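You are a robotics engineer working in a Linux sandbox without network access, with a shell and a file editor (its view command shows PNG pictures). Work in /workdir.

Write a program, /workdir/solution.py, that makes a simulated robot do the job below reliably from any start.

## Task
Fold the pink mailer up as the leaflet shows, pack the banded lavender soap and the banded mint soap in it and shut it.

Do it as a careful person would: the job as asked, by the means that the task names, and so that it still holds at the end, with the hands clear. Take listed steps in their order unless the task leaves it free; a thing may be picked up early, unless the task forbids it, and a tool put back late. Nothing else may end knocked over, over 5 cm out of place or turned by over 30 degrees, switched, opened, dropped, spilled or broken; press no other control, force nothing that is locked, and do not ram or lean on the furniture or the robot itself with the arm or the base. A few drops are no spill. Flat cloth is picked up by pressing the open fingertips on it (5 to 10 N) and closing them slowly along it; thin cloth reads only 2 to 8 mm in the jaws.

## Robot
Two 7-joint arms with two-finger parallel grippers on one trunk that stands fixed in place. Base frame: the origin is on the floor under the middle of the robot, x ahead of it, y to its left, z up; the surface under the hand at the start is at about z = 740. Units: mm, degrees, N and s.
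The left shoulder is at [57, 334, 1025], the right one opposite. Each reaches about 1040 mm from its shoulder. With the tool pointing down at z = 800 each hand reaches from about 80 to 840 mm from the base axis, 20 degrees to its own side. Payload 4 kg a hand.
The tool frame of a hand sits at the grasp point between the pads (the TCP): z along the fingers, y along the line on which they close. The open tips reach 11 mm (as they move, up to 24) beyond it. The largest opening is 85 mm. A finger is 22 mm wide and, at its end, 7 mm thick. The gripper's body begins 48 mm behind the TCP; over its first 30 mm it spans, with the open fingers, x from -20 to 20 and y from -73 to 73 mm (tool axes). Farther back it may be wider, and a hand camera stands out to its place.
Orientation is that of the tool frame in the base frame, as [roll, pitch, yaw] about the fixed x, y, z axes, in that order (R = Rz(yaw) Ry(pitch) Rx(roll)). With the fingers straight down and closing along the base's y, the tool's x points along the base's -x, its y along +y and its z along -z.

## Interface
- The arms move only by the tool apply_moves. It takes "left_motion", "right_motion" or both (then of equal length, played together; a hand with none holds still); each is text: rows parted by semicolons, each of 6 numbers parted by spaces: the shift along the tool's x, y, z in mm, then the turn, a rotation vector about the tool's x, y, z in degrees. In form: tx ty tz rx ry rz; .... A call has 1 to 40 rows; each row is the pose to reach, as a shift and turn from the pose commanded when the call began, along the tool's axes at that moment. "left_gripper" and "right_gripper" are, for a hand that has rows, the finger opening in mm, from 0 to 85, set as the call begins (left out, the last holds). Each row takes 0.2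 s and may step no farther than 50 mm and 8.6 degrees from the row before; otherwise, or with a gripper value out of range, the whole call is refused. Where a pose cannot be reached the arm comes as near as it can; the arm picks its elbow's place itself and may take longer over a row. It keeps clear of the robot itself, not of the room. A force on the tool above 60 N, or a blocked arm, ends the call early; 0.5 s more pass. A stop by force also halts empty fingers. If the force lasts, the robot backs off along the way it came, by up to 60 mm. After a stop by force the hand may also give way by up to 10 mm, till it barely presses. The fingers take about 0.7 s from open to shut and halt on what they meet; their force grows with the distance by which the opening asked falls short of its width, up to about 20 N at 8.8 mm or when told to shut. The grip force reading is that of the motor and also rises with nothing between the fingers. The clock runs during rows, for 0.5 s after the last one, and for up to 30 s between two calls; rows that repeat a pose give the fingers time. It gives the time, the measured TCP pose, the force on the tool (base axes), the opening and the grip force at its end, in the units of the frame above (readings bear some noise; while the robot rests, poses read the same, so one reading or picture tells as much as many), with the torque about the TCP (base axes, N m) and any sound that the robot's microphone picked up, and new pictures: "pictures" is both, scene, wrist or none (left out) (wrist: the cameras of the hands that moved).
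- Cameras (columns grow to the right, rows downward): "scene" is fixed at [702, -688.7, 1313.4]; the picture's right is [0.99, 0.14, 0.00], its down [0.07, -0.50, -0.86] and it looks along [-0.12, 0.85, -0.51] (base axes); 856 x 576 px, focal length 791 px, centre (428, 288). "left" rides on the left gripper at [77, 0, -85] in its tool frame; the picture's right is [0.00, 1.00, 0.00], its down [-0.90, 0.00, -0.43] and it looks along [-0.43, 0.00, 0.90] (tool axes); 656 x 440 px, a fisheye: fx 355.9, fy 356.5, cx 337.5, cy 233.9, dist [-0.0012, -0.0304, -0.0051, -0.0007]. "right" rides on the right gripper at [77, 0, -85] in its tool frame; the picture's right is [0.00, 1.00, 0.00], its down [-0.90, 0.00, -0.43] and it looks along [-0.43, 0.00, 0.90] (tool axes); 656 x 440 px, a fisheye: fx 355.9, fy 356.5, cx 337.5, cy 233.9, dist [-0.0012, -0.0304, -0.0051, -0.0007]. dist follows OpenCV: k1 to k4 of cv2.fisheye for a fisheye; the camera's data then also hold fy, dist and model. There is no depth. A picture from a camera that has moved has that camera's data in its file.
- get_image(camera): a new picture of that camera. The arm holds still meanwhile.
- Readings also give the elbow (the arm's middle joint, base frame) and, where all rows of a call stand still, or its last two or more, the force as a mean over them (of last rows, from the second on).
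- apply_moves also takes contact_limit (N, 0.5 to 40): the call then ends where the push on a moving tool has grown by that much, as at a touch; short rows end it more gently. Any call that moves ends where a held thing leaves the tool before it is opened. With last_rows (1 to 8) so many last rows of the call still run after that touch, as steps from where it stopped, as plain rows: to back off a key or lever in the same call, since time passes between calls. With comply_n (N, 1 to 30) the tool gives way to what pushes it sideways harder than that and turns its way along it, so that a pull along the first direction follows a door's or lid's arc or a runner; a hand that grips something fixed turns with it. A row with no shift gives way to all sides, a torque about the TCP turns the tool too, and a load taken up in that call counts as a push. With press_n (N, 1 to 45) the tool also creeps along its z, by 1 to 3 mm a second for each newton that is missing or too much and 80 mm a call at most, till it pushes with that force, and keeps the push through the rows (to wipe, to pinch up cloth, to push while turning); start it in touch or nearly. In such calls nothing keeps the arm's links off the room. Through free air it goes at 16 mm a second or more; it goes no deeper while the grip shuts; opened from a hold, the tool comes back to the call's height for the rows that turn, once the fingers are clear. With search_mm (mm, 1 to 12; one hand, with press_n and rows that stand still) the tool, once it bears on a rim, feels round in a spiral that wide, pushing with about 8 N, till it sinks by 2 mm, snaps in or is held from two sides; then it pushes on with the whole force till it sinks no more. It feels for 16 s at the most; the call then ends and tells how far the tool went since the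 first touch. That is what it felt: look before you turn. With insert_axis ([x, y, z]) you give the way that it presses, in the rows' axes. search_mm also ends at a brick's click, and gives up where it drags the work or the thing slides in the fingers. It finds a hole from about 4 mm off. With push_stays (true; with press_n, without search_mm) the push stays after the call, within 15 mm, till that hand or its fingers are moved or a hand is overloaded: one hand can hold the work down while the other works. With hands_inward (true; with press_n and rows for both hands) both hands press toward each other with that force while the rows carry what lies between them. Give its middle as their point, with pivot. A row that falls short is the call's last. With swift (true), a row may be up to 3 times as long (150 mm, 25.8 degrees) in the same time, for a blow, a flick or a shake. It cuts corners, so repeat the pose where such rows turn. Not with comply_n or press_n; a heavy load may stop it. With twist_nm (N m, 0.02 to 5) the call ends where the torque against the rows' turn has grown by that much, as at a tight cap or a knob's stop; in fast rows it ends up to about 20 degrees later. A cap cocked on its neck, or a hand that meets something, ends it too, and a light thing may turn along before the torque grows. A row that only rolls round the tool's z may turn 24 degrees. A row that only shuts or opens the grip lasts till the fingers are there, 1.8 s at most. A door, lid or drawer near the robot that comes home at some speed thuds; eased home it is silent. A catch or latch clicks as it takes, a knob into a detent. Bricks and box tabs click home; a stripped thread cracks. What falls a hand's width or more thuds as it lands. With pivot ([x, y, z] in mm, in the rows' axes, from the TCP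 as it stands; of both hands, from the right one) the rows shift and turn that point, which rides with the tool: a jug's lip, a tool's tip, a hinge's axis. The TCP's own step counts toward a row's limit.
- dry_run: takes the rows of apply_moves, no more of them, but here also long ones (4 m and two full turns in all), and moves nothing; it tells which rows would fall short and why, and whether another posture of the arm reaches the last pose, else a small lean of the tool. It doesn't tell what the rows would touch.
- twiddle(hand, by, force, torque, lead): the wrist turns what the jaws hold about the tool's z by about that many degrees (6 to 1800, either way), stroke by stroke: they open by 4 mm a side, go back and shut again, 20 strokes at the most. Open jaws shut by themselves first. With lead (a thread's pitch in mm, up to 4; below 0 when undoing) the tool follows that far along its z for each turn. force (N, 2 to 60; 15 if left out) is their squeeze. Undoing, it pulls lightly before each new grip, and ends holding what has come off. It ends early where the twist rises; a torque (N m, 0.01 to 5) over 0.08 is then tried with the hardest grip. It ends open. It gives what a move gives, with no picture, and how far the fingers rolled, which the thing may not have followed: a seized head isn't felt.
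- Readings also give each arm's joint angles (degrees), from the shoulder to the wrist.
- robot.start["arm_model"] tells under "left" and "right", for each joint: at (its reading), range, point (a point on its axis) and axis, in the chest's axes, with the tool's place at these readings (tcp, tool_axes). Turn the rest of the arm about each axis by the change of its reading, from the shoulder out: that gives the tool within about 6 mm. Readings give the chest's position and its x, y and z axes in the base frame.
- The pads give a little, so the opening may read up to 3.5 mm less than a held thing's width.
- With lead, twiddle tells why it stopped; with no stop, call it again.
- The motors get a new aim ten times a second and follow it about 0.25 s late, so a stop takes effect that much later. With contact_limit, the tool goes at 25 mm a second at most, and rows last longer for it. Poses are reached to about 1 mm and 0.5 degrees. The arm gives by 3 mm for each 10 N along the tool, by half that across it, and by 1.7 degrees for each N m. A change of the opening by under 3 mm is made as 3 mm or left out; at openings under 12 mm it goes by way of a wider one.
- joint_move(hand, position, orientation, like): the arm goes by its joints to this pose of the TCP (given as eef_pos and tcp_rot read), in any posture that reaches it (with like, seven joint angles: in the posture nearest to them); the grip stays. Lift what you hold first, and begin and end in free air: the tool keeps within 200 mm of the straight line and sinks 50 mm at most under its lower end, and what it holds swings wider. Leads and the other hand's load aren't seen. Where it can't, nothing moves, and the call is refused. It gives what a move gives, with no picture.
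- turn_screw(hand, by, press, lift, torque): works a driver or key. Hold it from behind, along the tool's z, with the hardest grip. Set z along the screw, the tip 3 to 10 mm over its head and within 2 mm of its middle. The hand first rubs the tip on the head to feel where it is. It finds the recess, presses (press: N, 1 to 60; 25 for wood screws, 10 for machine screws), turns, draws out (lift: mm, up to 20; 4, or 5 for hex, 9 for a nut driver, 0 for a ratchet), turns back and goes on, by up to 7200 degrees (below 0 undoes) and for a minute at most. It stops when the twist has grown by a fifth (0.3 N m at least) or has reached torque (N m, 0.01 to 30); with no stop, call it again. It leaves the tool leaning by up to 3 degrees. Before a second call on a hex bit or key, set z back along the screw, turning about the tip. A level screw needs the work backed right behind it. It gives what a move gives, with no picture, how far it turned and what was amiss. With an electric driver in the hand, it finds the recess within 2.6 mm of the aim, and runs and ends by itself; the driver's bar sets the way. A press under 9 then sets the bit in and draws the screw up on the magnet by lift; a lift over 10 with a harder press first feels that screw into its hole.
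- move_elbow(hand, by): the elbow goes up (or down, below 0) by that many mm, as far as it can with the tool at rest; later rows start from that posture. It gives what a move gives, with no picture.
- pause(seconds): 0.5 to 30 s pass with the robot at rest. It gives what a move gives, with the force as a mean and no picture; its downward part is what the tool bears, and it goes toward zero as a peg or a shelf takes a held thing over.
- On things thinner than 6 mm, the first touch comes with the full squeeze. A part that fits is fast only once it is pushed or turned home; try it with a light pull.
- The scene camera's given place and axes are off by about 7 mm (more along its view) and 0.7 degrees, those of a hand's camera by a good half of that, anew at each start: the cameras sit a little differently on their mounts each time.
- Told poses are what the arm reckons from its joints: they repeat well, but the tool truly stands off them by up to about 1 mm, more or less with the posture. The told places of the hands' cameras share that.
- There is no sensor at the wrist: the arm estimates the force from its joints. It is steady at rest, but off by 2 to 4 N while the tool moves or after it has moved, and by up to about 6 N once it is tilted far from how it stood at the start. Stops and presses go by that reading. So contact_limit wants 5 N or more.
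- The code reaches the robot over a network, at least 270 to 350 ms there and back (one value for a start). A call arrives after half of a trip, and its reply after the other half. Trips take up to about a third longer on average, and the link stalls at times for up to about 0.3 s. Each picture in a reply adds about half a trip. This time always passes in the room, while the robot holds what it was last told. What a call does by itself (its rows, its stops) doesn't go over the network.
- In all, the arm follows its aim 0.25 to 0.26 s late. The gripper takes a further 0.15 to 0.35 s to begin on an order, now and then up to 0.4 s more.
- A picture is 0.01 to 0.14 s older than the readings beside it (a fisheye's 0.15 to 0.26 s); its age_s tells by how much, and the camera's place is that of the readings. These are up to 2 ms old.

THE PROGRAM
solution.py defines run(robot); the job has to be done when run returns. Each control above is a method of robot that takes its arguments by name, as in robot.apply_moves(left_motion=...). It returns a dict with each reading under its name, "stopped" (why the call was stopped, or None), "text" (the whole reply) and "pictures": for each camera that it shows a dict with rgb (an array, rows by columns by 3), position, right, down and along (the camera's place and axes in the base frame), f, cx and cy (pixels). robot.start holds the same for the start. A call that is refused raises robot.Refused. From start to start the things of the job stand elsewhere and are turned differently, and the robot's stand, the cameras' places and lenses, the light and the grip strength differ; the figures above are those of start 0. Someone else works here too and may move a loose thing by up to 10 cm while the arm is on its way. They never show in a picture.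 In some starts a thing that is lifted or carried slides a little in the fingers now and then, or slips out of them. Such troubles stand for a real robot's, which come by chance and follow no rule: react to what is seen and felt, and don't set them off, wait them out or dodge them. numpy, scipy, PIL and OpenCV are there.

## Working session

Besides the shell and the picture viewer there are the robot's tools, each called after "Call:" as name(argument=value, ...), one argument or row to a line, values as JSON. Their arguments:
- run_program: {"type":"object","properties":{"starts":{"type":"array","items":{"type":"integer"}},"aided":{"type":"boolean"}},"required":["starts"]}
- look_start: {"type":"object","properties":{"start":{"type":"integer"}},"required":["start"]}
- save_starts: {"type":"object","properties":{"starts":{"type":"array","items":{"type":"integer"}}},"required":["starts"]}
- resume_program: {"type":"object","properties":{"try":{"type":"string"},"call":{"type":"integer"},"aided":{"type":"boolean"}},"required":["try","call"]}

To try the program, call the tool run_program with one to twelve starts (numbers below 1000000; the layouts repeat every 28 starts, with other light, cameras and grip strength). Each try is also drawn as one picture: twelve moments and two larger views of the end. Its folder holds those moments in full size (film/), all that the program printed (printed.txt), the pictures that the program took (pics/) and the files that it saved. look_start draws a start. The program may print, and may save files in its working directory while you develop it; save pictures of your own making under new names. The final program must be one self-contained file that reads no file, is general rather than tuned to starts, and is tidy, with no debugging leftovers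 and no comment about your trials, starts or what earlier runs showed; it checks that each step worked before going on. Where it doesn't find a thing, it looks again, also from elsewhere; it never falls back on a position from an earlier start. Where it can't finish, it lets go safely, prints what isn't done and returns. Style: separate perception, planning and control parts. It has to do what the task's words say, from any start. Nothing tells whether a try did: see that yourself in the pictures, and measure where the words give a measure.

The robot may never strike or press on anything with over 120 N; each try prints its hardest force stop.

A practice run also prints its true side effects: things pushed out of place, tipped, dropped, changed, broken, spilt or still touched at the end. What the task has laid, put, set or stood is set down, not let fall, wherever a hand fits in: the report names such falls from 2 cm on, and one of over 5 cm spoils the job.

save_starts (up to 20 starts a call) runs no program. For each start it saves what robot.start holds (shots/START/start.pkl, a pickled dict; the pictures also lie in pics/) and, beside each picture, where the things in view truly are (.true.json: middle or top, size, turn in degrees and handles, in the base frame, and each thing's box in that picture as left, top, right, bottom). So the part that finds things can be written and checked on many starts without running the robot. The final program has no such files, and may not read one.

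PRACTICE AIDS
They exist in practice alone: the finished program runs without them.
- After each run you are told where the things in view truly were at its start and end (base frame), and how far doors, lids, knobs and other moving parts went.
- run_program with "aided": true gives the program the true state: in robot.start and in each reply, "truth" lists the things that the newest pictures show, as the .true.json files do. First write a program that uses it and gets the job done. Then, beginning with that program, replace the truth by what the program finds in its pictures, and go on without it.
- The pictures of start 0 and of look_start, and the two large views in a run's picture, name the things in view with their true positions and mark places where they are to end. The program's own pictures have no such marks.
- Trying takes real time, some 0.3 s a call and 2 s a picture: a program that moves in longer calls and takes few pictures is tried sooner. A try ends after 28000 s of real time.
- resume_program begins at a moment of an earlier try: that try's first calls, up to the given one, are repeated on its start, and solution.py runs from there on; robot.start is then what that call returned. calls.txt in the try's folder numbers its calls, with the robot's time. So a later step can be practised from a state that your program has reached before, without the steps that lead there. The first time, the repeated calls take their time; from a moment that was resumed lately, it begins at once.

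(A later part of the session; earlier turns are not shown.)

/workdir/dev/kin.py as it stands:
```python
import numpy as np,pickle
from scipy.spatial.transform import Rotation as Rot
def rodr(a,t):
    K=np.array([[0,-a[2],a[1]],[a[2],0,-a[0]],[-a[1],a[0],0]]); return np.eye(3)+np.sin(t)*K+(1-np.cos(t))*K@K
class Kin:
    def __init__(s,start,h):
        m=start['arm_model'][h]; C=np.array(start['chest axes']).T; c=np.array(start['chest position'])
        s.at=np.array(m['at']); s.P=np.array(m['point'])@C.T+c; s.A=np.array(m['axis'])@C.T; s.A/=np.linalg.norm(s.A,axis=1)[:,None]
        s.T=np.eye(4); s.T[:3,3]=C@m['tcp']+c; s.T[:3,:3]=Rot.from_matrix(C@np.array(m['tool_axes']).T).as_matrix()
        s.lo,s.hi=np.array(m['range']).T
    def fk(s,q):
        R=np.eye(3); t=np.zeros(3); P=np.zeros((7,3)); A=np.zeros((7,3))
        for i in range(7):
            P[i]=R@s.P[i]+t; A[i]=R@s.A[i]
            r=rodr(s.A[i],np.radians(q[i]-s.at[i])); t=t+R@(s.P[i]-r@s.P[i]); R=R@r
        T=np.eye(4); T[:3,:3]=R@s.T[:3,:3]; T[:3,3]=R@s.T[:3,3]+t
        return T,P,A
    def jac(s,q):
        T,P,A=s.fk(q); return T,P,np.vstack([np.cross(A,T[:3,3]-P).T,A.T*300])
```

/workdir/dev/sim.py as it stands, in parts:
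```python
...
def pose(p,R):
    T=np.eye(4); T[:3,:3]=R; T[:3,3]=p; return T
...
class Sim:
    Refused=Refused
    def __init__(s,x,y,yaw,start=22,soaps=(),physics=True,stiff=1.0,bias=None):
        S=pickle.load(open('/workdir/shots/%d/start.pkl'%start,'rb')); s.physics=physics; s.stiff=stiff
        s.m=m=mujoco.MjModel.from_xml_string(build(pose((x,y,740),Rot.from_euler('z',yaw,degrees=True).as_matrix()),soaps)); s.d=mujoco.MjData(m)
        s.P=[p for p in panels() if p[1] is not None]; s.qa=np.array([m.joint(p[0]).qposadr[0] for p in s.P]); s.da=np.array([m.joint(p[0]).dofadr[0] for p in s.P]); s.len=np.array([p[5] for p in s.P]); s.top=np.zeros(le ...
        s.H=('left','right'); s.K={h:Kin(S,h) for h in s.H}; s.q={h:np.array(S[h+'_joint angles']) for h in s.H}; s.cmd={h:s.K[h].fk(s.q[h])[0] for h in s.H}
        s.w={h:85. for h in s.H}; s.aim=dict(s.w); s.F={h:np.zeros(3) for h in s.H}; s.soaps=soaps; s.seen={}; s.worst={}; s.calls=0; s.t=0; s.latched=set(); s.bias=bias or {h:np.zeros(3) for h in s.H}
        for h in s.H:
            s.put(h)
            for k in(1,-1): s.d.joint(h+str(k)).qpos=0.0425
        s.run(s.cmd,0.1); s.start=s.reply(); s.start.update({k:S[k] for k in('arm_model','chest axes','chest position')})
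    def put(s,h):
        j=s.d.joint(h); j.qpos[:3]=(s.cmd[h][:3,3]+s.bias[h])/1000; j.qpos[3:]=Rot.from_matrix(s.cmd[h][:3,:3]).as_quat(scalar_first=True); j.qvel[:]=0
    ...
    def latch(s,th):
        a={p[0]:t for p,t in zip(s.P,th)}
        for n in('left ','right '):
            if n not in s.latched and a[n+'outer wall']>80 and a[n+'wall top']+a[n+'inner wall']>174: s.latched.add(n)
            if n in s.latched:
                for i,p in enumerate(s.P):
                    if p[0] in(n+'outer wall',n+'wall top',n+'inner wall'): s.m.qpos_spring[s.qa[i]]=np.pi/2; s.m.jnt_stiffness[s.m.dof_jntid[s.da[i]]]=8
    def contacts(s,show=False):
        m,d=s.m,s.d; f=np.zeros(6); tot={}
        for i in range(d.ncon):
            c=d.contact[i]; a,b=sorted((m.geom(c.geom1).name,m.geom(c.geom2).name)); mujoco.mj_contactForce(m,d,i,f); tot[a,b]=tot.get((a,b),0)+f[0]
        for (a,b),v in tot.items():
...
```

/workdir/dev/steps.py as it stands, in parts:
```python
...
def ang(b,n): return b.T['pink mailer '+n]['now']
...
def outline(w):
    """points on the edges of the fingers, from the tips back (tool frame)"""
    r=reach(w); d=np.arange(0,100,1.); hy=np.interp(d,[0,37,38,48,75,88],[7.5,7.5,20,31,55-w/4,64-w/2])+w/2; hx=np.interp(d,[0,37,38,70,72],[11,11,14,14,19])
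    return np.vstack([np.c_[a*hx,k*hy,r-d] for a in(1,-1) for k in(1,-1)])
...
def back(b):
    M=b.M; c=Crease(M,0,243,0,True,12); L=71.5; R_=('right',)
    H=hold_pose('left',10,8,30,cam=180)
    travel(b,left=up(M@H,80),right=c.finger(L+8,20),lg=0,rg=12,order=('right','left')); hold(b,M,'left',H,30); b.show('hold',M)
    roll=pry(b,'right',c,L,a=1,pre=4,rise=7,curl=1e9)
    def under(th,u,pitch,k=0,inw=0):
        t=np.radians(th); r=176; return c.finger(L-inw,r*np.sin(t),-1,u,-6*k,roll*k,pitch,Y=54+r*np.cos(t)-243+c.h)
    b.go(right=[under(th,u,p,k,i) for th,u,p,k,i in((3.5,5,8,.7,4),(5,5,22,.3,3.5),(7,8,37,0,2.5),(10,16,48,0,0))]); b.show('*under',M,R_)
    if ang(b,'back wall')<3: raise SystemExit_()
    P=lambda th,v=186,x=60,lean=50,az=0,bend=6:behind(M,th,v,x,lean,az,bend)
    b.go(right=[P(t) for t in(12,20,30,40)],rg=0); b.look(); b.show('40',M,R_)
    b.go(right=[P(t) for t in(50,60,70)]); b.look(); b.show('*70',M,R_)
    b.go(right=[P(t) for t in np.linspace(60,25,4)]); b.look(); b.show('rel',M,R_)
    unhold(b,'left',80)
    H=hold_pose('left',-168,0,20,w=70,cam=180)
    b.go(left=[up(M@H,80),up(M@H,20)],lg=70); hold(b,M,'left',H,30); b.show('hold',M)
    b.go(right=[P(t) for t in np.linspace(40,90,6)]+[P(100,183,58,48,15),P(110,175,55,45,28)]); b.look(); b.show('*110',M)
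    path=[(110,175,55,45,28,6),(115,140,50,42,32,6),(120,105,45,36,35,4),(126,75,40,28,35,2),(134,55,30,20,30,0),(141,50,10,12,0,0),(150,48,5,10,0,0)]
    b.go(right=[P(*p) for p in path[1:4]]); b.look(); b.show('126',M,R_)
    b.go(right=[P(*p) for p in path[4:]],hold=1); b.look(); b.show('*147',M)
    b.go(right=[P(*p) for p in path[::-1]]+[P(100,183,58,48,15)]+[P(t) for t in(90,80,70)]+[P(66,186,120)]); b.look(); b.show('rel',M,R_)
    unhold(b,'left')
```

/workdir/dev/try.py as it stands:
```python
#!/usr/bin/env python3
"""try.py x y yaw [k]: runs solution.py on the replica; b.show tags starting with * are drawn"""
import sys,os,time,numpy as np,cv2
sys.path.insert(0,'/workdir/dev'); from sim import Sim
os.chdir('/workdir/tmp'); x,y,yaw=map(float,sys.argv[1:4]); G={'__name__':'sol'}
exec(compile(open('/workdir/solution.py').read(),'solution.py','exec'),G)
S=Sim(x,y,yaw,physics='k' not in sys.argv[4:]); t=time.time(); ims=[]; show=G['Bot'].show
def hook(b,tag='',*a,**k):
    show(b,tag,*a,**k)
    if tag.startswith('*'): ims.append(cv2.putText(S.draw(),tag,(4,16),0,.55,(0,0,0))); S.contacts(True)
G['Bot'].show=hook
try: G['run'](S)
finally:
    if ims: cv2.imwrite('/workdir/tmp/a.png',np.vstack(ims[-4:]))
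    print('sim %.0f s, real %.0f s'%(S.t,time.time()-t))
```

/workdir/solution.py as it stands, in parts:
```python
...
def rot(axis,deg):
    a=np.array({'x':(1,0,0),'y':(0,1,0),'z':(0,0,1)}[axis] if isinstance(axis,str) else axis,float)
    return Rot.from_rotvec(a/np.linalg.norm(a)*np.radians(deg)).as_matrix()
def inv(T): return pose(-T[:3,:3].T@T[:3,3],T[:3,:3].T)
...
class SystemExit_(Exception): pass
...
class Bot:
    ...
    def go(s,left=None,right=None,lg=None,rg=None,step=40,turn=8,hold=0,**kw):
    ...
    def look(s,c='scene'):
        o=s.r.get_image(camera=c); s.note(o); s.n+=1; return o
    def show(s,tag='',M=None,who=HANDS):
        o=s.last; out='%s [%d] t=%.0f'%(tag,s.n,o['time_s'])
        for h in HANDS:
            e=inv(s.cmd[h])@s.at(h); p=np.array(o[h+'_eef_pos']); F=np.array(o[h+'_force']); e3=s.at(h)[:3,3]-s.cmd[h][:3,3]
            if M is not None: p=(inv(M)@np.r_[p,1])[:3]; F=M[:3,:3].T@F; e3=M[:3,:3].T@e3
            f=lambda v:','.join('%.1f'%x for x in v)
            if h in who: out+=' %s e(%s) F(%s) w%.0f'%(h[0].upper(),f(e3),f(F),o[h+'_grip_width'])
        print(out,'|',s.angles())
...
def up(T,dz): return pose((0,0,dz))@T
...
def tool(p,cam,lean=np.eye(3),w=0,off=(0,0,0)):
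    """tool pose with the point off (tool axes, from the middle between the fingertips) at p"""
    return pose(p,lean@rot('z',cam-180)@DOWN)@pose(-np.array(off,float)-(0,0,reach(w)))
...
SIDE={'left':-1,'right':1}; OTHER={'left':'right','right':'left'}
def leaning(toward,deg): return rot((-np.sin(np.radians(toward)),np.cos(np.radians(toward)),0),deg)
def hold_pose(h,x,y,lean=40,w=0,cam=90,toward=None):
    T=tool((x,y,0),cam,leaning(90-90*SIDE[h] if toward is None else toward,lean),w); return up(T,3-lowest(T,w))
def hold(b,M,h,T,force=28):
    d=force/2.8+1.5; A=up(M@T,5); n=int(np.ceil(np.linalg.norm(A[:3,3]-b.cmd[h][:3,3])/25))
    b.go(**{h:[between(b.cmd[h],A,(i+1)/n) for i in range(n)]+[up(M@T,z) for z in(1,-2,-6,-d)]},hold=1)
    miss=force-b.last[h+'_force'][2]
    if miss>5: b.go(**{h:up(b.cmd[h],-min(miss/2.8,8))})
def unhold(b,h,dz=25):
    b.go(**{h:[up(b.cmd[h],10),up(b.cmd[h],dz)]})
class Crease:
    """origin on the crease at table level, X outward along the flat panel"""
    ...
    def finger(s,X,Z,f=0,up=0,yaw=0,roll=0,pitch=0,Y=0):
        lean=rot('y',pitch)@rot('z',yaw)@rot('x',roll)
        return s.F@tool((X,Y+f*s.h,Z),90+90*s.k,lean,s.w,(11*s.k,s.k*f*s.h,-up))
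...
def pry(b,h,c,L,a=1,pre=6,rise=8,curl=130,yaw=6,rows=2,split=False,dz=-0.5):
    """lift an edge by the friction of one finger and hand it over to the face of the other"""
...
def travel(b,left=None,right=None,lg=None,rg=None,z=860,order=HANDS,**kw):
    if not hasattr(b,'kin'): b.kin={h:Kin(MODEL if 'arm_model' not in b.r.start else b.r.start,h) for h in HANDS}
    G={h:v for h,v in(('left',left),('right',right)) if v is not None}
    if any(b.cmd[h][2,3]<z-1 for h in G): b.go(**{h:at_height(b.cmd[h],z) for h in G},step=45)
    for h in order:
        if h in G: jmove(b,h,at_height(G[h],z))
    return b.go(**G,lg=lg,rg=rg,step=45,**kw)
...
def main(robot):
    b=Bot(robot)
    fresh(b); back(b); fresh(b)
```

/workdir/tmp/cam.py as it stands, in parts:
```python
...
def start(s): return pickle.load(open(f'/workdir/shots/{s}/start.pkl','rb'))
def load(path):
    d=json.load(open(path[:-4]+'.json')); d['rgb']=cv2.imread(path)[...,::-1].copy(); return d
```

```bash
cd /workdir && python3 - <<'E'
s=open('dev/steps.py').read()
s=s.replace("+[P(66,186,120)])","+[M@pose((60,10,10))@inv(M)@P(70)])").replace("(141,50,10,12,0,0),(150,48,5,10,0,0)]","(141,50,10,12,0,0),(150,48,5,10,0,0),(157,48,5,10,0,0)]")
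s+='''
def against(T,w,p,n,keep=None):
    """T shifted along n till the fingers just touch the plane through p"""
    Q=outline(w)@T[:3,:3].T+T[:3,3]
    if keep: Q=Q[keep(Q)]
    return pose(n*(1.5-((Q-p)@n).min()))@T
def base_hold(b,h,x,y,force=25,lean=20):
    H=hold_pose(h,x,y,lean,cam=90-90*SIDE[h]); return H
def ears(b,h):
    M=b.M; s=SIDE[h]; o=OTHER[h]; out=90-90*s; H=base_hold(b,o,-30*s,-8)
    def P(t,phi,r=34,v=24,lean=38,az=0):
        th=np.radians(85); f=np.radians(phi); a=np.array([0,t*np.cos(th),np.sin(th)]); n=np.array([0,-t*np.sin(th),np.cos(th)]); x=np.array([s,0,0])
        e=np.cos(f)*x+np.sin(f)*n; m=np.sin(f)*x-np.cos(f)*n; k=np.array([85*s,54*t,1.5])
        T=tool(k+r*e+v*a,out,leaning(out+az*s,lean))
        return M@against(T,0,k,m,lambda Q:((Q-k)@e<52)&((Q-k)@a<65))
    A=P(1,-20)
    travel(b,**{o:up(M@H,90),h:A@pose((0,0,-90))},lg=0,rg=0,z=930,order=(h,o)); hold(b,M,o,H,20)
    for t,lean in((1,38),(-1,20)):
        A=P(t,-20,lean=lean); path=[P(t,f,lean=min(lean,np.interp(f,[45,110],[lean,20])),az=np.interp(f,[45,110],[0,-30*t])) for f in np.linspace(-5,152,14)]
        b.go(**{h:[A@pose((0,0,-75)),A]+path[:7]}); b.show('mid',M,(h,))
        b.go(**{h:path[7:]},hold=1); b.look(); b.show('*ear',M,(h,))
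        b.go(**{h:path[::-1][1:8]+[path[6]@pose((0,0,-75))]}); b.look(); b.show('rel',M,(h,))
    unhold(b,o,90)
def side(b,h):
    M=b.M; s=SIDE[h]; o=OTHER[h]; out=90-90*s; H=base_hold(b,o,-30*s,-8); R_=(h,)
    c=Crease(M,88*s,0,out,True,12); L=134; a=s
    travel(b,**{o:up(M@H,90),h:c.finger(L+8,20),o[0]+'g':0,h[0]+'g':12},z=930,order=(h,o)); hold(b,M,o,H,30)
    roll=pry(b,h,c,L,a=a,pre=4,rise=7,curl=1e9)
    def under(th,u,pitch,k=0,inw=0):
        t=np.radians(th); return c.finger(L*np.cos(t)-inw,L*np.sin(t),-a,u,-6*k*a,roll*k,pitch)
    b.go(**{h:[under(th,u,p,k,i) for th,u,p,k,i in((4.5,5,8,.7,4),(7,5,20,.3,3.5),(11,8,32,0,3),(17,14,40,0,2))]}); b.look(); b.show('under',M,R_)
    if ang(b,h+' outer wall')<5: raise SystemExit_()
    def P(th,psi,d,lean,cam,w=0,tilt=0,y=0):
        """inner finger on the inner wall, d from the wall top"""
        t=np.radians(th); l=np.radians(th+psi/2); f=np.radians(th+psi); D=lambda q:np.array([s*np.cos(q),0,np.sin(q)])
        k=np.array([88*s,y,1.5])+65.2*D(t)+6.9*D(l); e=D(f); n=D(f-np.pi/2)
        T=tool(k+d*e,90+s*(cam-90),rot('x',tilt)@leaning(out,lean),w,(0,-s*(w/2+3.75),0) if w else (0,0,0))
        Q=outline(w); Q=Q[Q[:,1]*s<0] if w else Q
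        Q=Q@T[:3,:3].T+T[:3,3]; Q=Q[(Q-k)@e<63]
        return M@pose(n*(1.5-((Q-k)@n).min()))@T
    b.go(**{h:[P(th,12,d,40,180) for th,d in((22,50),(32,46),(42,42),(52,38),(62,35),(72,33))]+[P(80,12,33,32,180),P(84,12,33,30,135,tilt=8),P(84,12,33,30,90,tilt=15)],h[0]+'g':0}); b.look(); b.show('*up',M,R_)
    w=44
    b.go(**{h:[P(84,12,33,30,90,w*k,15) for k in(.3,.6,.9,1)],h[0]+'g':w}); b.look(); b.show('open',M,R_)
    b.go(**{h:[P(91,psi,d,25,90,w,15) for psi,d in((15,33),(30,33),(45,32),(60,31),(75,30),(90,30))]}); b.look(); b.show('*90',M,R_)
    def S(z,lean,w,x=89.5): return M@tool((x*s,0,z),90,rot('x',15)@leaning(out,lean),w,(0,s*w/2,0))
    b.go(**{h:[S(42,18,w,91),S(34,9,w),S(26,0,w),S(20,0,w)]}); b.look(); b.show('*down',M,R_)
    for w0,w1 in((44,28),(28,14),(14,0)):
        b.go(**{h:S(20,0,max(w1,10)),h[0]+'g':w1},hold=2); b.look(); b.show('*shut'[w1>0:],M,R_)
    b.go(**{h:b.cmd[h],h[0]+'g':24},hold=2); b.look(); b.show('open',M,R_)
    b.go(**{h:b.cmd[h]@pose((0,0,-80))}); unhold(b,o,90); b.look(); b.show('end',M,R_)
'''
open('dev/steps.py','w').write(s)
s=open('dev/sim.py').read()
s=s.replace("stiff=1.0,bias=None):","stiff=1.0,bias=None,preset={}):")
s=s.replace("        for h in s.H:\n            s.put(h)\n            for k","""        for i,p in enumerate(s.P):
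            v=preset.get(''.join(w[0] for w in p[0].split()).upper())
            if v: s.top[i]=v; s.d.qpos[s.qa[i]]=np.radians(.53*v-7+.0006*v*v if 'top' not in p[0] and 'inner' not in p[0] and 'outer' not in p[0] else 90)
        for h in s.H:
            s.put(h)
            for k""")
open('dev/sim.py','w').write(s)
s=open('dev/try.py').read()
s=s.replace("physics='k' not in sys.argv[4:])","physics='k' not in sys.argv[4:],preset={k:float(a.split('=')[1]) for a in sys.argv[4:] if '=' in a for k in a.split('=')[0].split(',')})")
open('dev/try.py','w').write(s)
E
cat > m <<'E'
#!/bin/bash
# m 'stmt; stmt'  -> solution.py with that main
cd /workdir; printf 'def main(robot):\n    b=Bot(robot)\n    %s\n' "$1" > tmp/main.py; ./mk dev/steps.py tmp/main.py
E
chmod +x m; ./m "fresh(b); ears(b,'right'); fresh(b); ears(b,'left')"; python3 dev/try.py 395 84 -83 FW,BW=148 | cut -c1-170; python3 -c "
import pickle; S=pickle.load(open('shots/22/start.pkl','rb')); print(S['arm_model']['left']['range'])"
```

```text
    ! [5] left j6=2; c:front wall|left:link-1 0.8N
    ! [6] left j6=2; c:front wall|left:link-1 0.8N; c:lid|left:knuckles 0.2N; c:right lid wing|right:plug 10.4N
mid [6] t=7 R e(3.4,2.1,0.3) F(6.6,3.1,2.4) w-0 | 386,83,741 y-88 t0 BW=93 FW=76 L=2 RBE=58 RLW=4
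    ! [7] left j6=2; c:front wall|left:link-1 1.3N; c:right lid wing|right:plug 10.8N; right j6=12; c:right lid wing|right:knuckles 6.5N; c:right lid wing|right:link-1 3.
*ear [8] t=9 R e(4.4,-0.2,-0.1) F(7.5,-0.6,1.2) w-0 | 392,86,741 y-84 t0 BW=80 FW=77 RBE=131 RLW=108
      c: | left:pad1 13.3
      c: | left:pad-1 10.0
      c:front wall | left:link-1 0.6
      c:right lid wing | right:knuckles 3.3
      c:right lid wing | right:link-1 2.0
      c:right back ear | right:pad-1 1.6
    ! [9] c:front wall|left:link-1 0.7N; c:right lid wing|right:knuckles 3.3N; c:right lid wing|right:link-1 3.0N; left j6=2; right j6=11
rel [10] t=12 R e(0.0,0.0,-0.0) F(-0.0,0.0,-0.0) w-0 | 392,85,741 y-84 t0 BW=84 FW=77 RBE=73 RLW=57
    ! [11] left j6=2; c:front wall|left:link-1 2.2N; right j6=6
mid [11] t=15 R e(0.8,-1.2,0.0) F(1.4,-1.8,0.4) w-0 | 393,84,741 y-84 t0 BW=84 FW=77 RBE=73 RFE=55 RLW=57
    ! [12] left j6=2; c:front wall|left:link-1 2.0N; c:right lid wing|right:knuckles 2.7N
*ear [13] t=18 R e(7.1,1.9,0.5) F(12.5,3.6,4.2) w-0 | 392,85,741 y-85 t0 BW=82 FW=66 L=-2 RBE=73 RFE=144 RLW=100
      c: | left:pad1 12.4
      c: | left:pad-1 10.7
      c:right front ear | right:pad1 10.3
      c:right lid wing | right:knuckles 2.7
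    ! [14] c:right lid wing|right:knuckles 2.7N; left j6=2; c:front wall|left:link-1 0.7N
rel [15] t=20 R e(0.0,-0.0,0.0) F(-0.0,-0.0,-0.0) w-0 | 392,84,741 y-85 t0 BW=84 FW=77 RBE=73 RFE=81 RLW=57
    ! [16] left j6=4; c:front wall|left:link-1 0.7N
    ! [22] c:front wall|right:link1 1.0N
    ! [23] c:front wall|right:link1 0.7N; c:right lid wing|right:base 0.3N
mid [23] t=30 L e(-0.6,0.6,-0.1) F(-1.1,0.9,0.1) w-0 | 389,85,741 y-84 t0 BW=92 FW=77 LBE=73 RBE=73 RFE=81 RLW=55
    ! [24] left j4=141; c:front wall|right:link1 1.0N; c:left lid wing|left:knuckles 6.1N; left j6=6
*ear [25] t=32 L e(-1.0,-0.3,0.2) F(-1.8,-0.6,1.0) w-0 | 392,84,741 y-86 t0 BW=68 FW=78 LBE=39 LLW=98 RBE=73 RFE=81 RLW=57
      c: | right:pad1 11.3
      c: | right:pad-1 10.9
      c:front wall | right:link1 0.6
      c:left lid wing | left:knuckles 1.9
    ! [26] c:front wall|right:link1 0.6N; c:left lid wing|left:knuckles 2.2N; left j6=6; left j4=141
rel [27] t=35 L e(-0.0,0.0,-0.0) F(0.0,0.0,-0.0) w-0 | 392,84,741 y-86 t0 BW=84 FW=78 LBE=39 LLW=50 RBE=73 RFE=81 RLW=57
    ! [28] left j4=155; c:front wall|right:link1 2.2N; left j6=4
mid [28] t=38 L e(-1.5,-1.4,0.3) F(-2.7,-2.2,1.2) w-0 | 392,84,741 y-86 t0 BW=84 FW=78 LBE=39 LFE=42 LLW=50 RBE=73 RFE=81 RLW=57
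    ! [29] c:front wall|right:link1 2.9N; c:left lid wing|left:knuckles 1.0N
*ear [30] t=41 L e(-7.2,2.1,1.6) F(-12.9,4.2,7.1) w-0 | 389,82,741 y-84 t0 BW=78 FW=58 LBE=39 LFE=144 LLW=49 RBE=73 RFE=81 RLW=57
      c: | right:pad1 10.7
      c: | right:pad-1 12.7
      c:left front ear | left:pad-1 13.6
      c:left lid wing | left:knuckles 0.2
    ! [31] c:left lid wing|left:knuckles 0.5N; c:front wall|right:link1 0.7N
rel [32] t=43 L e(-0.0,-0.0,0.0) F(0.0,-0.0,-0.0) w-0 | 389,82,741 y-84 t0 BW=84 FW=77 LBE=39 LFE=82 LLW=50 RBE=73 RFE=81 RLW=57
    ! [33] c:front wall|right:link1 0.7N
sim 45 s, real 10 s
[[-175.0, 175.0], [-126.0, 126.0], [-175.0, 175.0], [2.0, 145.0], [-175.0, 175.0], [-117.0, 117.0], [-175.0, 175.0]]
```

```bash
cd /workdir && python3 - <<'E'
s=open('dev/steps.py').read()
s=s.replace("H=hold_pose(h,x,y,lean,cam=90-90*SIDE[h]); return H","H=hold_pose(h,x,y,lean,cam=90-120*SIDE[h]); return H")
s=s.replace("T=tool(k+r*e+v*a,out,leaning(out+az*s,lean))","T=tool(k+r*e+v*a,out+az*s,leaning(out+az*s,lean))")
s=s.replace("""    for t,lean in((1,38),(-1,20)):
        A=P(t,-20,lean=lean); path=[P(t,f,lean=min(lean,np.interp(f,[45,110],[lean,20])),az=np.interp(f,[45,110],[0,-30*t])) for f in np.linspace(-5,152,14)]""",
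"""    for t,lean in((1,42),(-1,20)):
        A=P(t,-20,lean=lean); path=[P(t,f,lean=np.interp(f,[45,130],[lean,min(lean,32)]),az=np.interp(f,[0,110],[0,-50 if t>0 else 0])) for f in np.linspace(-5,152,14)]""")
s=s.replace("    A=P(1,-20)\n","    A=P(1,-20,lean=42)\n").replace("H=base_hold(b,o,-30*s,-8)","H=base_hold(b,o,-30*s,-3)")
s+='''
def carry(b,h,N):
    M=b.M; G=tool((0,-57,24),180 if h=='right' else 0,rot('x',3),10)
    travel(b,**{h:up(M@G,70),h[0]+'g':36},z=930)
    b.go(**{h:M@G},step=25); b.go(**{h:M@G,h[0]+'g':0},hold=3); b.show('grip',M,(h,))
    b.go(**{h:[up(M@G,40),up(N@G,40),up(N@G,6),N@G]},step=25); b.look(); b.show('*set',M,(h,))
    b.go(**{h:N@G,h[0]+'g':36},hold=3); b.go(**{h:up(N@G,80)})
def park(b,h):
    s=SIDE[h]; travel(b,**{h:tool((420,-s*400,1000),0)},z=980)
'''
open('dev/steps.py','w').write(s)
E
./m "fresh(b); ears(b,'right'); fresh(b); ears(b,'left')"; python3 dev/try.py 490 0 -90 FW,BW=148 | cut -c1-170
```

```text
    ! [6] c:left lid wing|left:knuckles 0.4N
mid [6] t=7 R e(0.8,0.7,-0.1) F(1.4,1.1,-0.1) w-0 | 489,-1,741 y-90 t0 BW=93 FW=84 RBE=73
*ear [8] t=9 R e(0.8,-0.3,0.0) F(1.4,-0.6,0.4) w-0 | 489,-1,741 y-90 t0 BW=83 FW=84 RBE=132
      c: | left:pad1 22.0
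      c:right back ear | right:pad1 1.4
rel [10] t=12 R e(0.0,0.0,-0.0) F(-0.0,0.0,-0.0) w-0 | 489,-1,741 y-90 t0 BW=84 FW=84 RBE=74
    ! [11] c:front wall|left:link-1 1.2N
mid [11] t=15 R e(1.4,-1.0,-0.2) F(2.3,-1.5,0.0) w-0 | 489,-1,741 y-90 t0 BW=84 FW=84 RBE=74 RFE=52
    ! [12] c:front wall|left:link-1 1.6N
*ear [13] t=18 R e(5.8,2.5,1.6) F(10.7,4.1,6.4) w-0 | 487,0,741 y-92 t0 BW=84 FW=65 RBE=74 RFE=144
      c: | left:pad1 22.6
      c:right front ear | right:pad1 11.7
rel [15] t=20 R e(0.0,-0.0,-0.0) F(-0.0,-0.0,-0.0) w-0 | 487,0,741 y-92 t0 BW=84 FW=84 RBE=74 RFE=82
mid [23] t=30 L e(-0.8,0.7,-0.1) F(-1.3,1.1,-0.0) w-0 | 487,0,741 y-92 t0 BW=93 FW=84 LBE=73 RBE=74 RFE=82
*ear [25] t=32 L e(-0.8,-0.3,0.0) F(-1.4,-0.7,0.5) w-0 | 487,0,741 y-92 t0 BW=83 FW=84 LBE=132 RBE=74 RFE=82
      c: | right:pad-1 22.0
      c:left back ear | left:pad-1 1.4
rel [27] t=35 L e(-0.0,0.0,-0.0) F(0.0,0.0,-0.0) w-0 | 487,0,741 y-92 t0 BW=84 FW=84 LBE=73 RBE=74 RFE=82
    ! [28] c:front wall|right:link1 1.5N
mid [28] t=39 L e(-1.5,-0.9,-0.2) F(-2.5,-1.5,0.1) w-0 | 487,0,741 y-92 t0 BW=84 FW=84 LBE=73 LFE=50 RBE=74 RFE=82
    ! [29] c:front wall|right:link1 1.6N
*ear [30] t=41 L e(-5.9,2.6,1.6) F(-10.9,4.1,6.5) w-0 | 485,-1,741 y-90 t0 BW=84 FW=65 LBE=73 LFE=144 RBE=74 RFE=82
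      c: | right:pad-1 22.7
      c:left front ear | left:pad-1 11.9
rel [32] t=44 L e(-0.0,-0.0,-0.0) F(0.0,-0.0,-0.0) w-0 | 485,0,741 y-90 t0 BW=84 FW=84 LBE=73 LFE=82 RBE=74 RFE=82
sim 45 s, real 9 s
```

```bash
cd /workdir && sed -i 's/for f in np.linspace(-5,152,14)\]/for f in np.linspace(-5,166 if t>0 else 148,14)]/' dev/steps.py && ./m "fresh(b); side(b,'right')"; python3 dev/try.py 490 0 -90 FW,BW,RFE,RBE,LFE,LBE=146 | sed 's/ [LR][BF]E=8.//g' | cut -c1-190
```

```text
pre [6] t=7 R e(4.8,0.1,0.5) F(7.7,0.1,1.5) w12 | 490,-1,741 y-89 t0 BW=83 FW=83
    ! [7] right j6=3
B [7] t=8 R e(4.9,0.0,0.5) F(7.9,-0.1,1.2) w12 | 490,-1,741 y-89 t0 BW=83 FW=83 RIW=3 RWT=3
    ! [8] right j6=5
under [9] t=10 R e(0.7,0.0,-0.3) F(1.3,0.0,-0.3) w12 | 490,-1,741 y-89 t0 BW=83 FW=83 RIW=7 ROW=11 RWT=7
*up [11] t=15 R e(0.6,-0.3,-0.1) F(1.2,-0.5,0.2) w-0 | 490,-1,741 y-89 t0 BW=82 FW=83 RIW=6 ROW=84 RWT=7
      c: | left:pad1 31.1
      c:right inner wall | right:pad-1 1.2
    ! [12] right j6=12
open [13] t=17 R e(0.6,0.0,0.2) F(1.2,-0.1,0.8) w44 | 490,-2,741 y-89 t0 BW=82 FW=83 RIW=6 ROW=84 RWT=7
    ! [14] right j6=4
*90 [15] t=19 R e(0.7,0.3,1.2) F(1.8,0.2,3.2) w44 | 490,-2,741 y-89 t0 BW=83 FW=83 RBE=90 RFE=90 RIW=13 ROW=90 RWT=75
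      c: | left:pad1 31.1
      c:right front ear | c:right outer wall 2.8
      c:right back ear | c:right outer wall 1.9
      c:right inner wall | right:pad-1 3.3
    ! [16] right j6=5
*down [17] t=21 R e(1.5,0.2,1.2) F(2.5,0.0,3.1) w45 | 490,-2,741 y-89 t0 BW=83 FW=83 RBE=90 RFE=90 RIW=45 ROW=90 RWT=98
      c: | left:pad1 31.1
      c:right front ear | c:right outer wall 1.3
      c:right back ear | c:right outer wall 1.0
      c:right outer wall | right:pad1 3.6
      c:right inner wall | right:pad-1 1.8
shut [19] t=22 R e(1.4,0.5,-0.6) F(2.2,1.0,-1.7) w29 | 490,-2,741 y-89 t0 BW=83 FW=83 RBE=90 RFE=90 RIW=63 ROW=90 RWT=96
shut [21] t=23 R e(1.3,0.3,-1.1) F(2.1,0.9,-3.1) w16 | 489,-2,741 y-89 t0 BW=83 FW=83 RBE=90 RFE=90 RIW=79 ROW=90 RWT=95
*shut [23] t=25 R e(2.1,0.2,-1.1) F(3.4,0.6,-3.2) w9 | 489,-1,741 y-89 t0 BW=83 FW=83 RBE=90 RFE=90 RIW=90 ROW=90 RWT=90
      c: | left:pad1 31.1
      c:right front ear | c:right outer wall 0.7
      c:right front ear | c:right inner wall 0.7
      c:right back ear | c:right outer wall 1.4
      c:right back ear | c:right inner wall 0.8
      c:right outer wall | right:pad1 21.7
      c:right inner wall | right:pad-1 18.3
open [25] t=26 R e(-0.0,0.0,-0.0) F(-0.0,0.0,-0.0) w24 | 489,-2,741 y-89 t0 BW=83 FW=83 RBE=90 RFE=90 RIW=90 ROW=90 RWT=90
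end [28] t=29 R e(-0.0,0.0,-0.0) F(-0.0,0.0,-0.0) w24 | 489,-1,741 y-89 t0 BW=83 FW=83 RBE=90 RFE=90 RIW=90 ROW=90 RWT=90
sim 29 s, real 6 s
```

View /workdir/tmp/a.png

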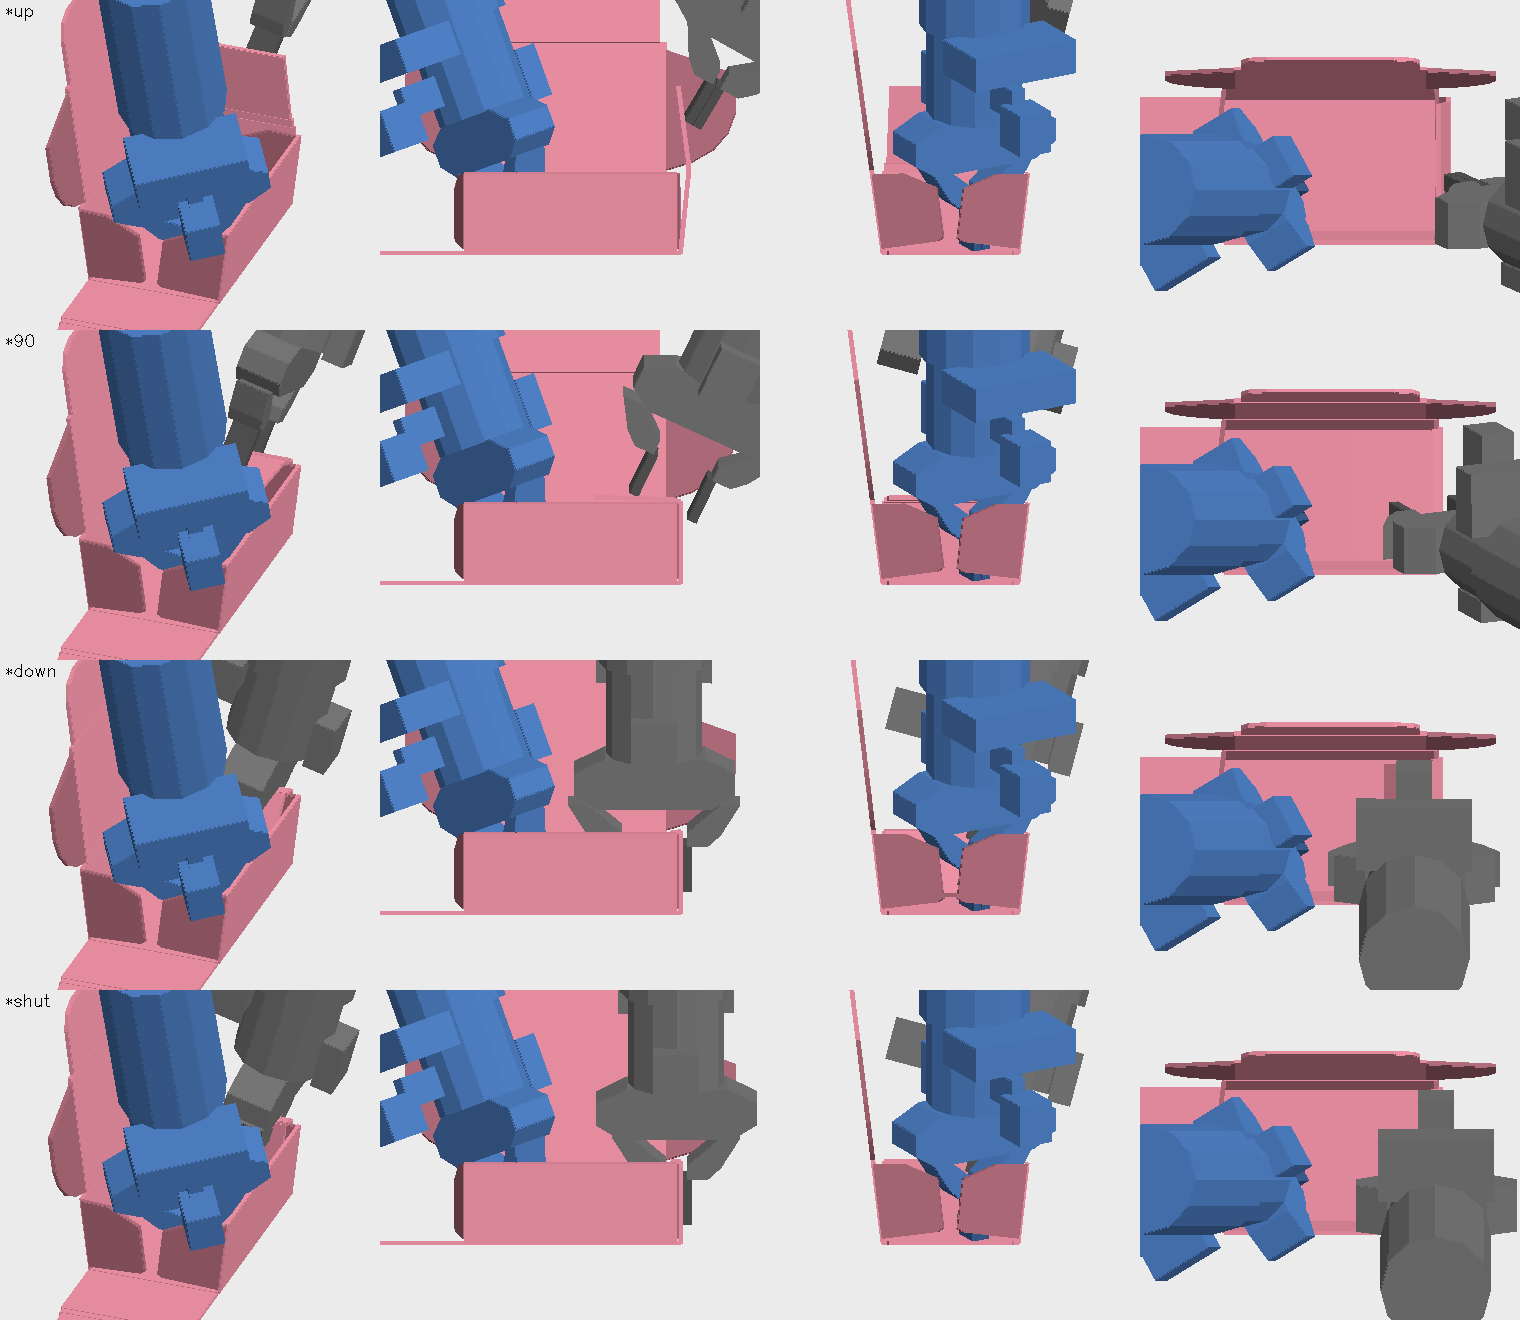

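```bash
cd /workdir && sed -i 's/z=930/z=1030/g' dev/steps.py && sed -i "s/b.go(right=\[P(t) for t in(12,20,30,40)\],rg=0); b.look(); b.show('40',M,R_)/b.go(right=[P(t) for t in(12,20,30,40)],rg=0)/" dev/steps.py && ./m "fresh(b); front(b); fresh(b); back(b); park(b,'left'); fresh(b); carry(b,'right',pose((490,30,740),rot('z',-90))); fresh(b); ears(b,'right'); fresh(b); ears(b,'left'); fresh(b); side(b,'right'); fresh(b); side(b,'left')"; python3 dev/try.py 391 85 -85.5 | grep -v '    c:' | tail -n +14 | sed 's/ [LR][BF]E=8.//g' | cut -c1-170;  ./m "fresh(b); back(b); park(b,'left'); fresh(b); carry(b,'right',pose((490,30,740),rot('z',-90))); fresh(b); ears(b,'right'); fresh(b); ears(b,'left'); fresh(b)"
```

```text
*110 [33] t=48 L e(1.9,-0.1,12.0) F(-1.3,-0.1,31.2) w70 R e(0.2,0.8,0.0) F(0.7,1.4,0.4) w-0 | 391,78,741 y-85 t0 BW=105 FW=80 L=12
126 [35] t=49 R e(-0.5,1.1,1.2) F(-0.2,2.1,3.1) w-0 | 391,78,741 y-85 t0 BW=122 FW=80 L=3
*147 [37] t=51 L e(1.8,0.4,12.0) F(-1.4,0.6,31.4) w70 R e(2.9,6.6,8.4) F(6.4,10.6,23.7) w-0 | 391,78,741 y-85 t0 BW=142 FW=80 LBE=-3 RBE=-3
rel [39] t=56 R e(-0.0,-0.0,0.0) F(-0.0,0.0,-0.0) w-0 | 389,77,741 y-85 t0 BW=79 FW=80
grip [49] t=65 R e(0.0,0.1,0.1) F(0.0,0.2,0.3) w3 | 372,76,741 y-85 t0 BW=79 FW=87
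*set [51] t=68 R e(-0.0,-0.1,0.1) F(-0.0,-0.2,0.4) w3 | 488,29,741 y-90 t0 BW=79 FW=87
    ! [60] c:left lid wing|left:knuckles 0.5N
mid [60] t=79 R e(0.8,0.7,0.0) F(1.4,1.0,0.2) w-0 | 490,28,741 y-90 t0 BW=89 FW=80 RBE=78
*ear [62] t=81 R e(0.9,-0.3,-0.0) F(1.5,-0.6,0.3) w-0 | 490,28,741 y-90 t0 BW=77 FW=80 RBE=140
rel [64] t=84 R e(-0.0,-0.0,-0.0) F(-0.0,0.0,-0.0) w-0 | 490,28,741 y-89 t0 BW=79 FW=80 RBE=79
    ! [65] right j6=8; c:front wall|left:link-1 0.8N
mid [65] t=87 R e(1.4,-1.0,-0.3) F(2.3,-1.6,-0.3) w-0 | 490,28,741 y-89 t0 BW=79 FW=85 RBE=79 RFE=49
    ! [66] c:front wall|left:link-1 1.0N
*ear [67] t=90 R e(4.9,2.2,1.1) F(9.0,3.5,4.9) w-0 | 489,29,741 y-91 t0 BW=79 FW=65 RBE=79 RFE=144
rel [69] t=92 R e(-0.0,-0.0,-0.0) F(-0.0,-0.0,-0.0) w-0 | 489,28,741 y-91 t0 BW=79 FW=80 RBE=79
mid [77] t=103 L e(-0.8,0.7,0.0) F(-1.4,1.0,0.2) w-0 | 489,29,741 y-91 t0 BW=89 FW=80 LBE=78 RBE=79
*ear [79] t=105 L e(-0.9,-0.3,-0.0) F(-1.5,-0.6,0.3) w-0 | 489,30,741 y-91 t0 BW=77 FW=80 LBE=140 RBE=79
rel [81] t=108 L e(0.0,-0.0,-0.0) F(0.0,0.0,-0.0) w-0 | 489,30,741 y-91 t0 BW=79 FW=80 LBE=79 RBE=79
    ! [82] c:front wall|right:link1 0.9N
mid [82] t=111 L e(-1.4,-1.0,-0.3) F(-2.3,-1.6,-0.3) w-0 | 489,30,741 y-91 t0 BW=79 FW=85 LBE=79 LFE=49 RBE=79
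    ! [83] c:front wall|right:link1 1.0N
*ear [84] t=114 L e(-4.9,2.2,1.1) F(-9.0,3.5,4.9) w-0 | 488,29,741 y-89 t0 BW=79 FW=65 LBE=79 LFE=144 RBE=79
rel [86] t=116 L e(0.0,-0.0,-0.0) F(0.0,-0.0,-0.0) w-0 | 488,30,741 y-89 t0 BW=79 FW=80 LBE=79 RBE=79
pre [94] t=126 R e(4.8,0.1,0.5) F(7.7,0.1,1.5) w12 | 488,28,741 y-89 t0 BW=79 FW=80 LBE=79 RBE=79
    ! [95] right j6=4
B [95] t=128 R e(4.9,0.0,0.5) F(7.9,-0.1,1.2) w12 | 488,28,741 y-89 t0 BW=79 FW=80 LBE=79 RBE=79 RIW=3 RWT=3
    ! [96] right j6=7
under [97] t=130 R e(0.7,0.0,-0.3) F(1.3,0.0,-0.3) w12 | 488,28,741 y-89 t0 BW=79 FW=80 LBE=79 RBE=79 RIW=7 ROW=11 RWT=7
    ! [98] right j6=11
*up [99] t=135 R e(0.7,-0.3,-0.1) F(1.3,-0.6,0.2) w-0 | 488,28,741 y-89 t0 BW=78 FW=80 LBE=79 RIW=6 ROW=84 RWT=7
    ! [100] right j6=9
open [101] t=136 R e(0.6,0.0,0.2) F(1.2,-0.1,0.8) w44 | 488,27,741 y-89 t0 BW=79 FW=80 LBE=79 RIW=6 ROW=84 RWT=7
    ! [102] right j6=4
*90 [103] t=138 R e(0.8,0.3,1.3) F(2.0,0.2,3.5) w44 | 488,27,741 y-89 t0 BW=79 FW=80 LBE=79 RBE=90 RFE=90 RIW=14 ROW=90 RWT=74
    ! [104] right j6=6
*down [105] t=140 R e(1.6,0.4,1.3) F(2.5,0.2,3.4) w45 | 488,27,741 y-89 t0 BW=79 FW=80 LBE=79 RBE=92 RFE=90 RIW=62 ROW=90 RWT=82
shut [107] t=142 R e(1.4,0.6,-0.5) F(2.2,1.2,-1.4) w29 | 488,27,741 y-89 t0 BW=80 FW=80 LBE=79 RBE=90 RFE=90 RIW=79 ROW=90 RWT=80
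shut [109] t=143 R e(1.3,0.4,-1.1) F(2.1,1.0,-3.0) w16 | 488,27,741 y-89 t0 BW=80 FW=80 LBE=79 RBE=90 RFE=90 RIW=94 ROW=90 RWT=79
*shut [111] t=145 R e(2.2,0.3,-1.6) F(3.6,0.9,-4.6) w9 | 488,28,741 y-89 t0 BW=80 FW=80 LBE=79 RBE=90 RFE=90 RIW=91 ROW=90 RWT=90
open [113] t=146 R e(-0.0,0.0,-0.0) F(-0.0,0.0,-0.0) w24 | 488,27,741 y-89 t0 BW=80 FW=80 LBE=79 RBE=90 RFE=90 RIW=90 ROW=90 RWT=90
end [116] t=149 R e(-0.0,0.0,-0.0) F(0.0,0.0,-0.0) w24 | 488,28,741 y-89 t0 BW=80 FW=80 LBE=79 RBE=90 RFE=90 RIW=90 ROW=90 RWT=90
    ! [122] c:right wall top|right:knuckles 25.7N
    ! [123] c:right wall top|right:knuckles 20.9N
pre [123] t=157 L e(-0.4,0.0,0.5) F(-0.7,0.0,1.4) w12 | 488,28,741 y-89 t0 BW=80 FW=80 LBE=79 RBE=90 RFE=90 RIW=90 ROW=89 RWT=90
    ! [124] c:right wall top|right:knuckles 20.8N; left j6=2
B [124] t=159 L e(-0.2,0.1,0.5) F(-0.4,-0.0,1.3) w12 | 488,28,741 y-89 t0 BW=80 FW=80 LBE=79 RBE=90 RFE=90 RIW=90 ROW=89 RWT=90
    ! [125] left j6=4; c:right wall top|right:knuckles 20.5N
under [126] t=161 L e(-0.0,0.0,-0.0) F(0.0,-0.0,-0.0) w12 | 488,29,741 y-89 t0 BW=81 FW=81 LBE=79 RBE=90 RFE=90 RIW=90 ROW=89 RWT=91
ABORT
sim 161 s, real 35 s
```

```bash
cd /workdir && sed -i "s/H=base_hold(b,o,-30\*s,-3); R_=(h,)/H=base_hold(b,o,-12*s,0); R_=(h,)/; s/H=base_hold(b,o,-30\*s,-3)$/H=base_hold(b,o,-30*s,0)/; s/b.go(\*\*{h:\[A@pose((0,0,-75)),A\]+path\[:7\]}); b.show('mid',M,(h,))/b.go(**{h:[A@pose((0,0,-75)),A]+path[:7]})/" dev/steps.py && ./m "fresh(b); back(b); park(b,'left'); fresh(b); carry(b,'right',pose((490,30,740),rot('z',-90))); fresh(b); ears(b,'right'); fresh(b); ears(b,'left'); fresh(b)"; grep -n "base_hold(b,o" solution.py
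```

```text
268:    M=b.M; s=SIDE[h]; o=OTHER[h]; out=90-90*s; H=base_hold(b,o,-30*s,0)
283:    M=b.M; s=SIDE[h]; o=OTHER[h]; out=90-90*s; H=base_hold(b,o,-12*s,0); R_=(h,)
```

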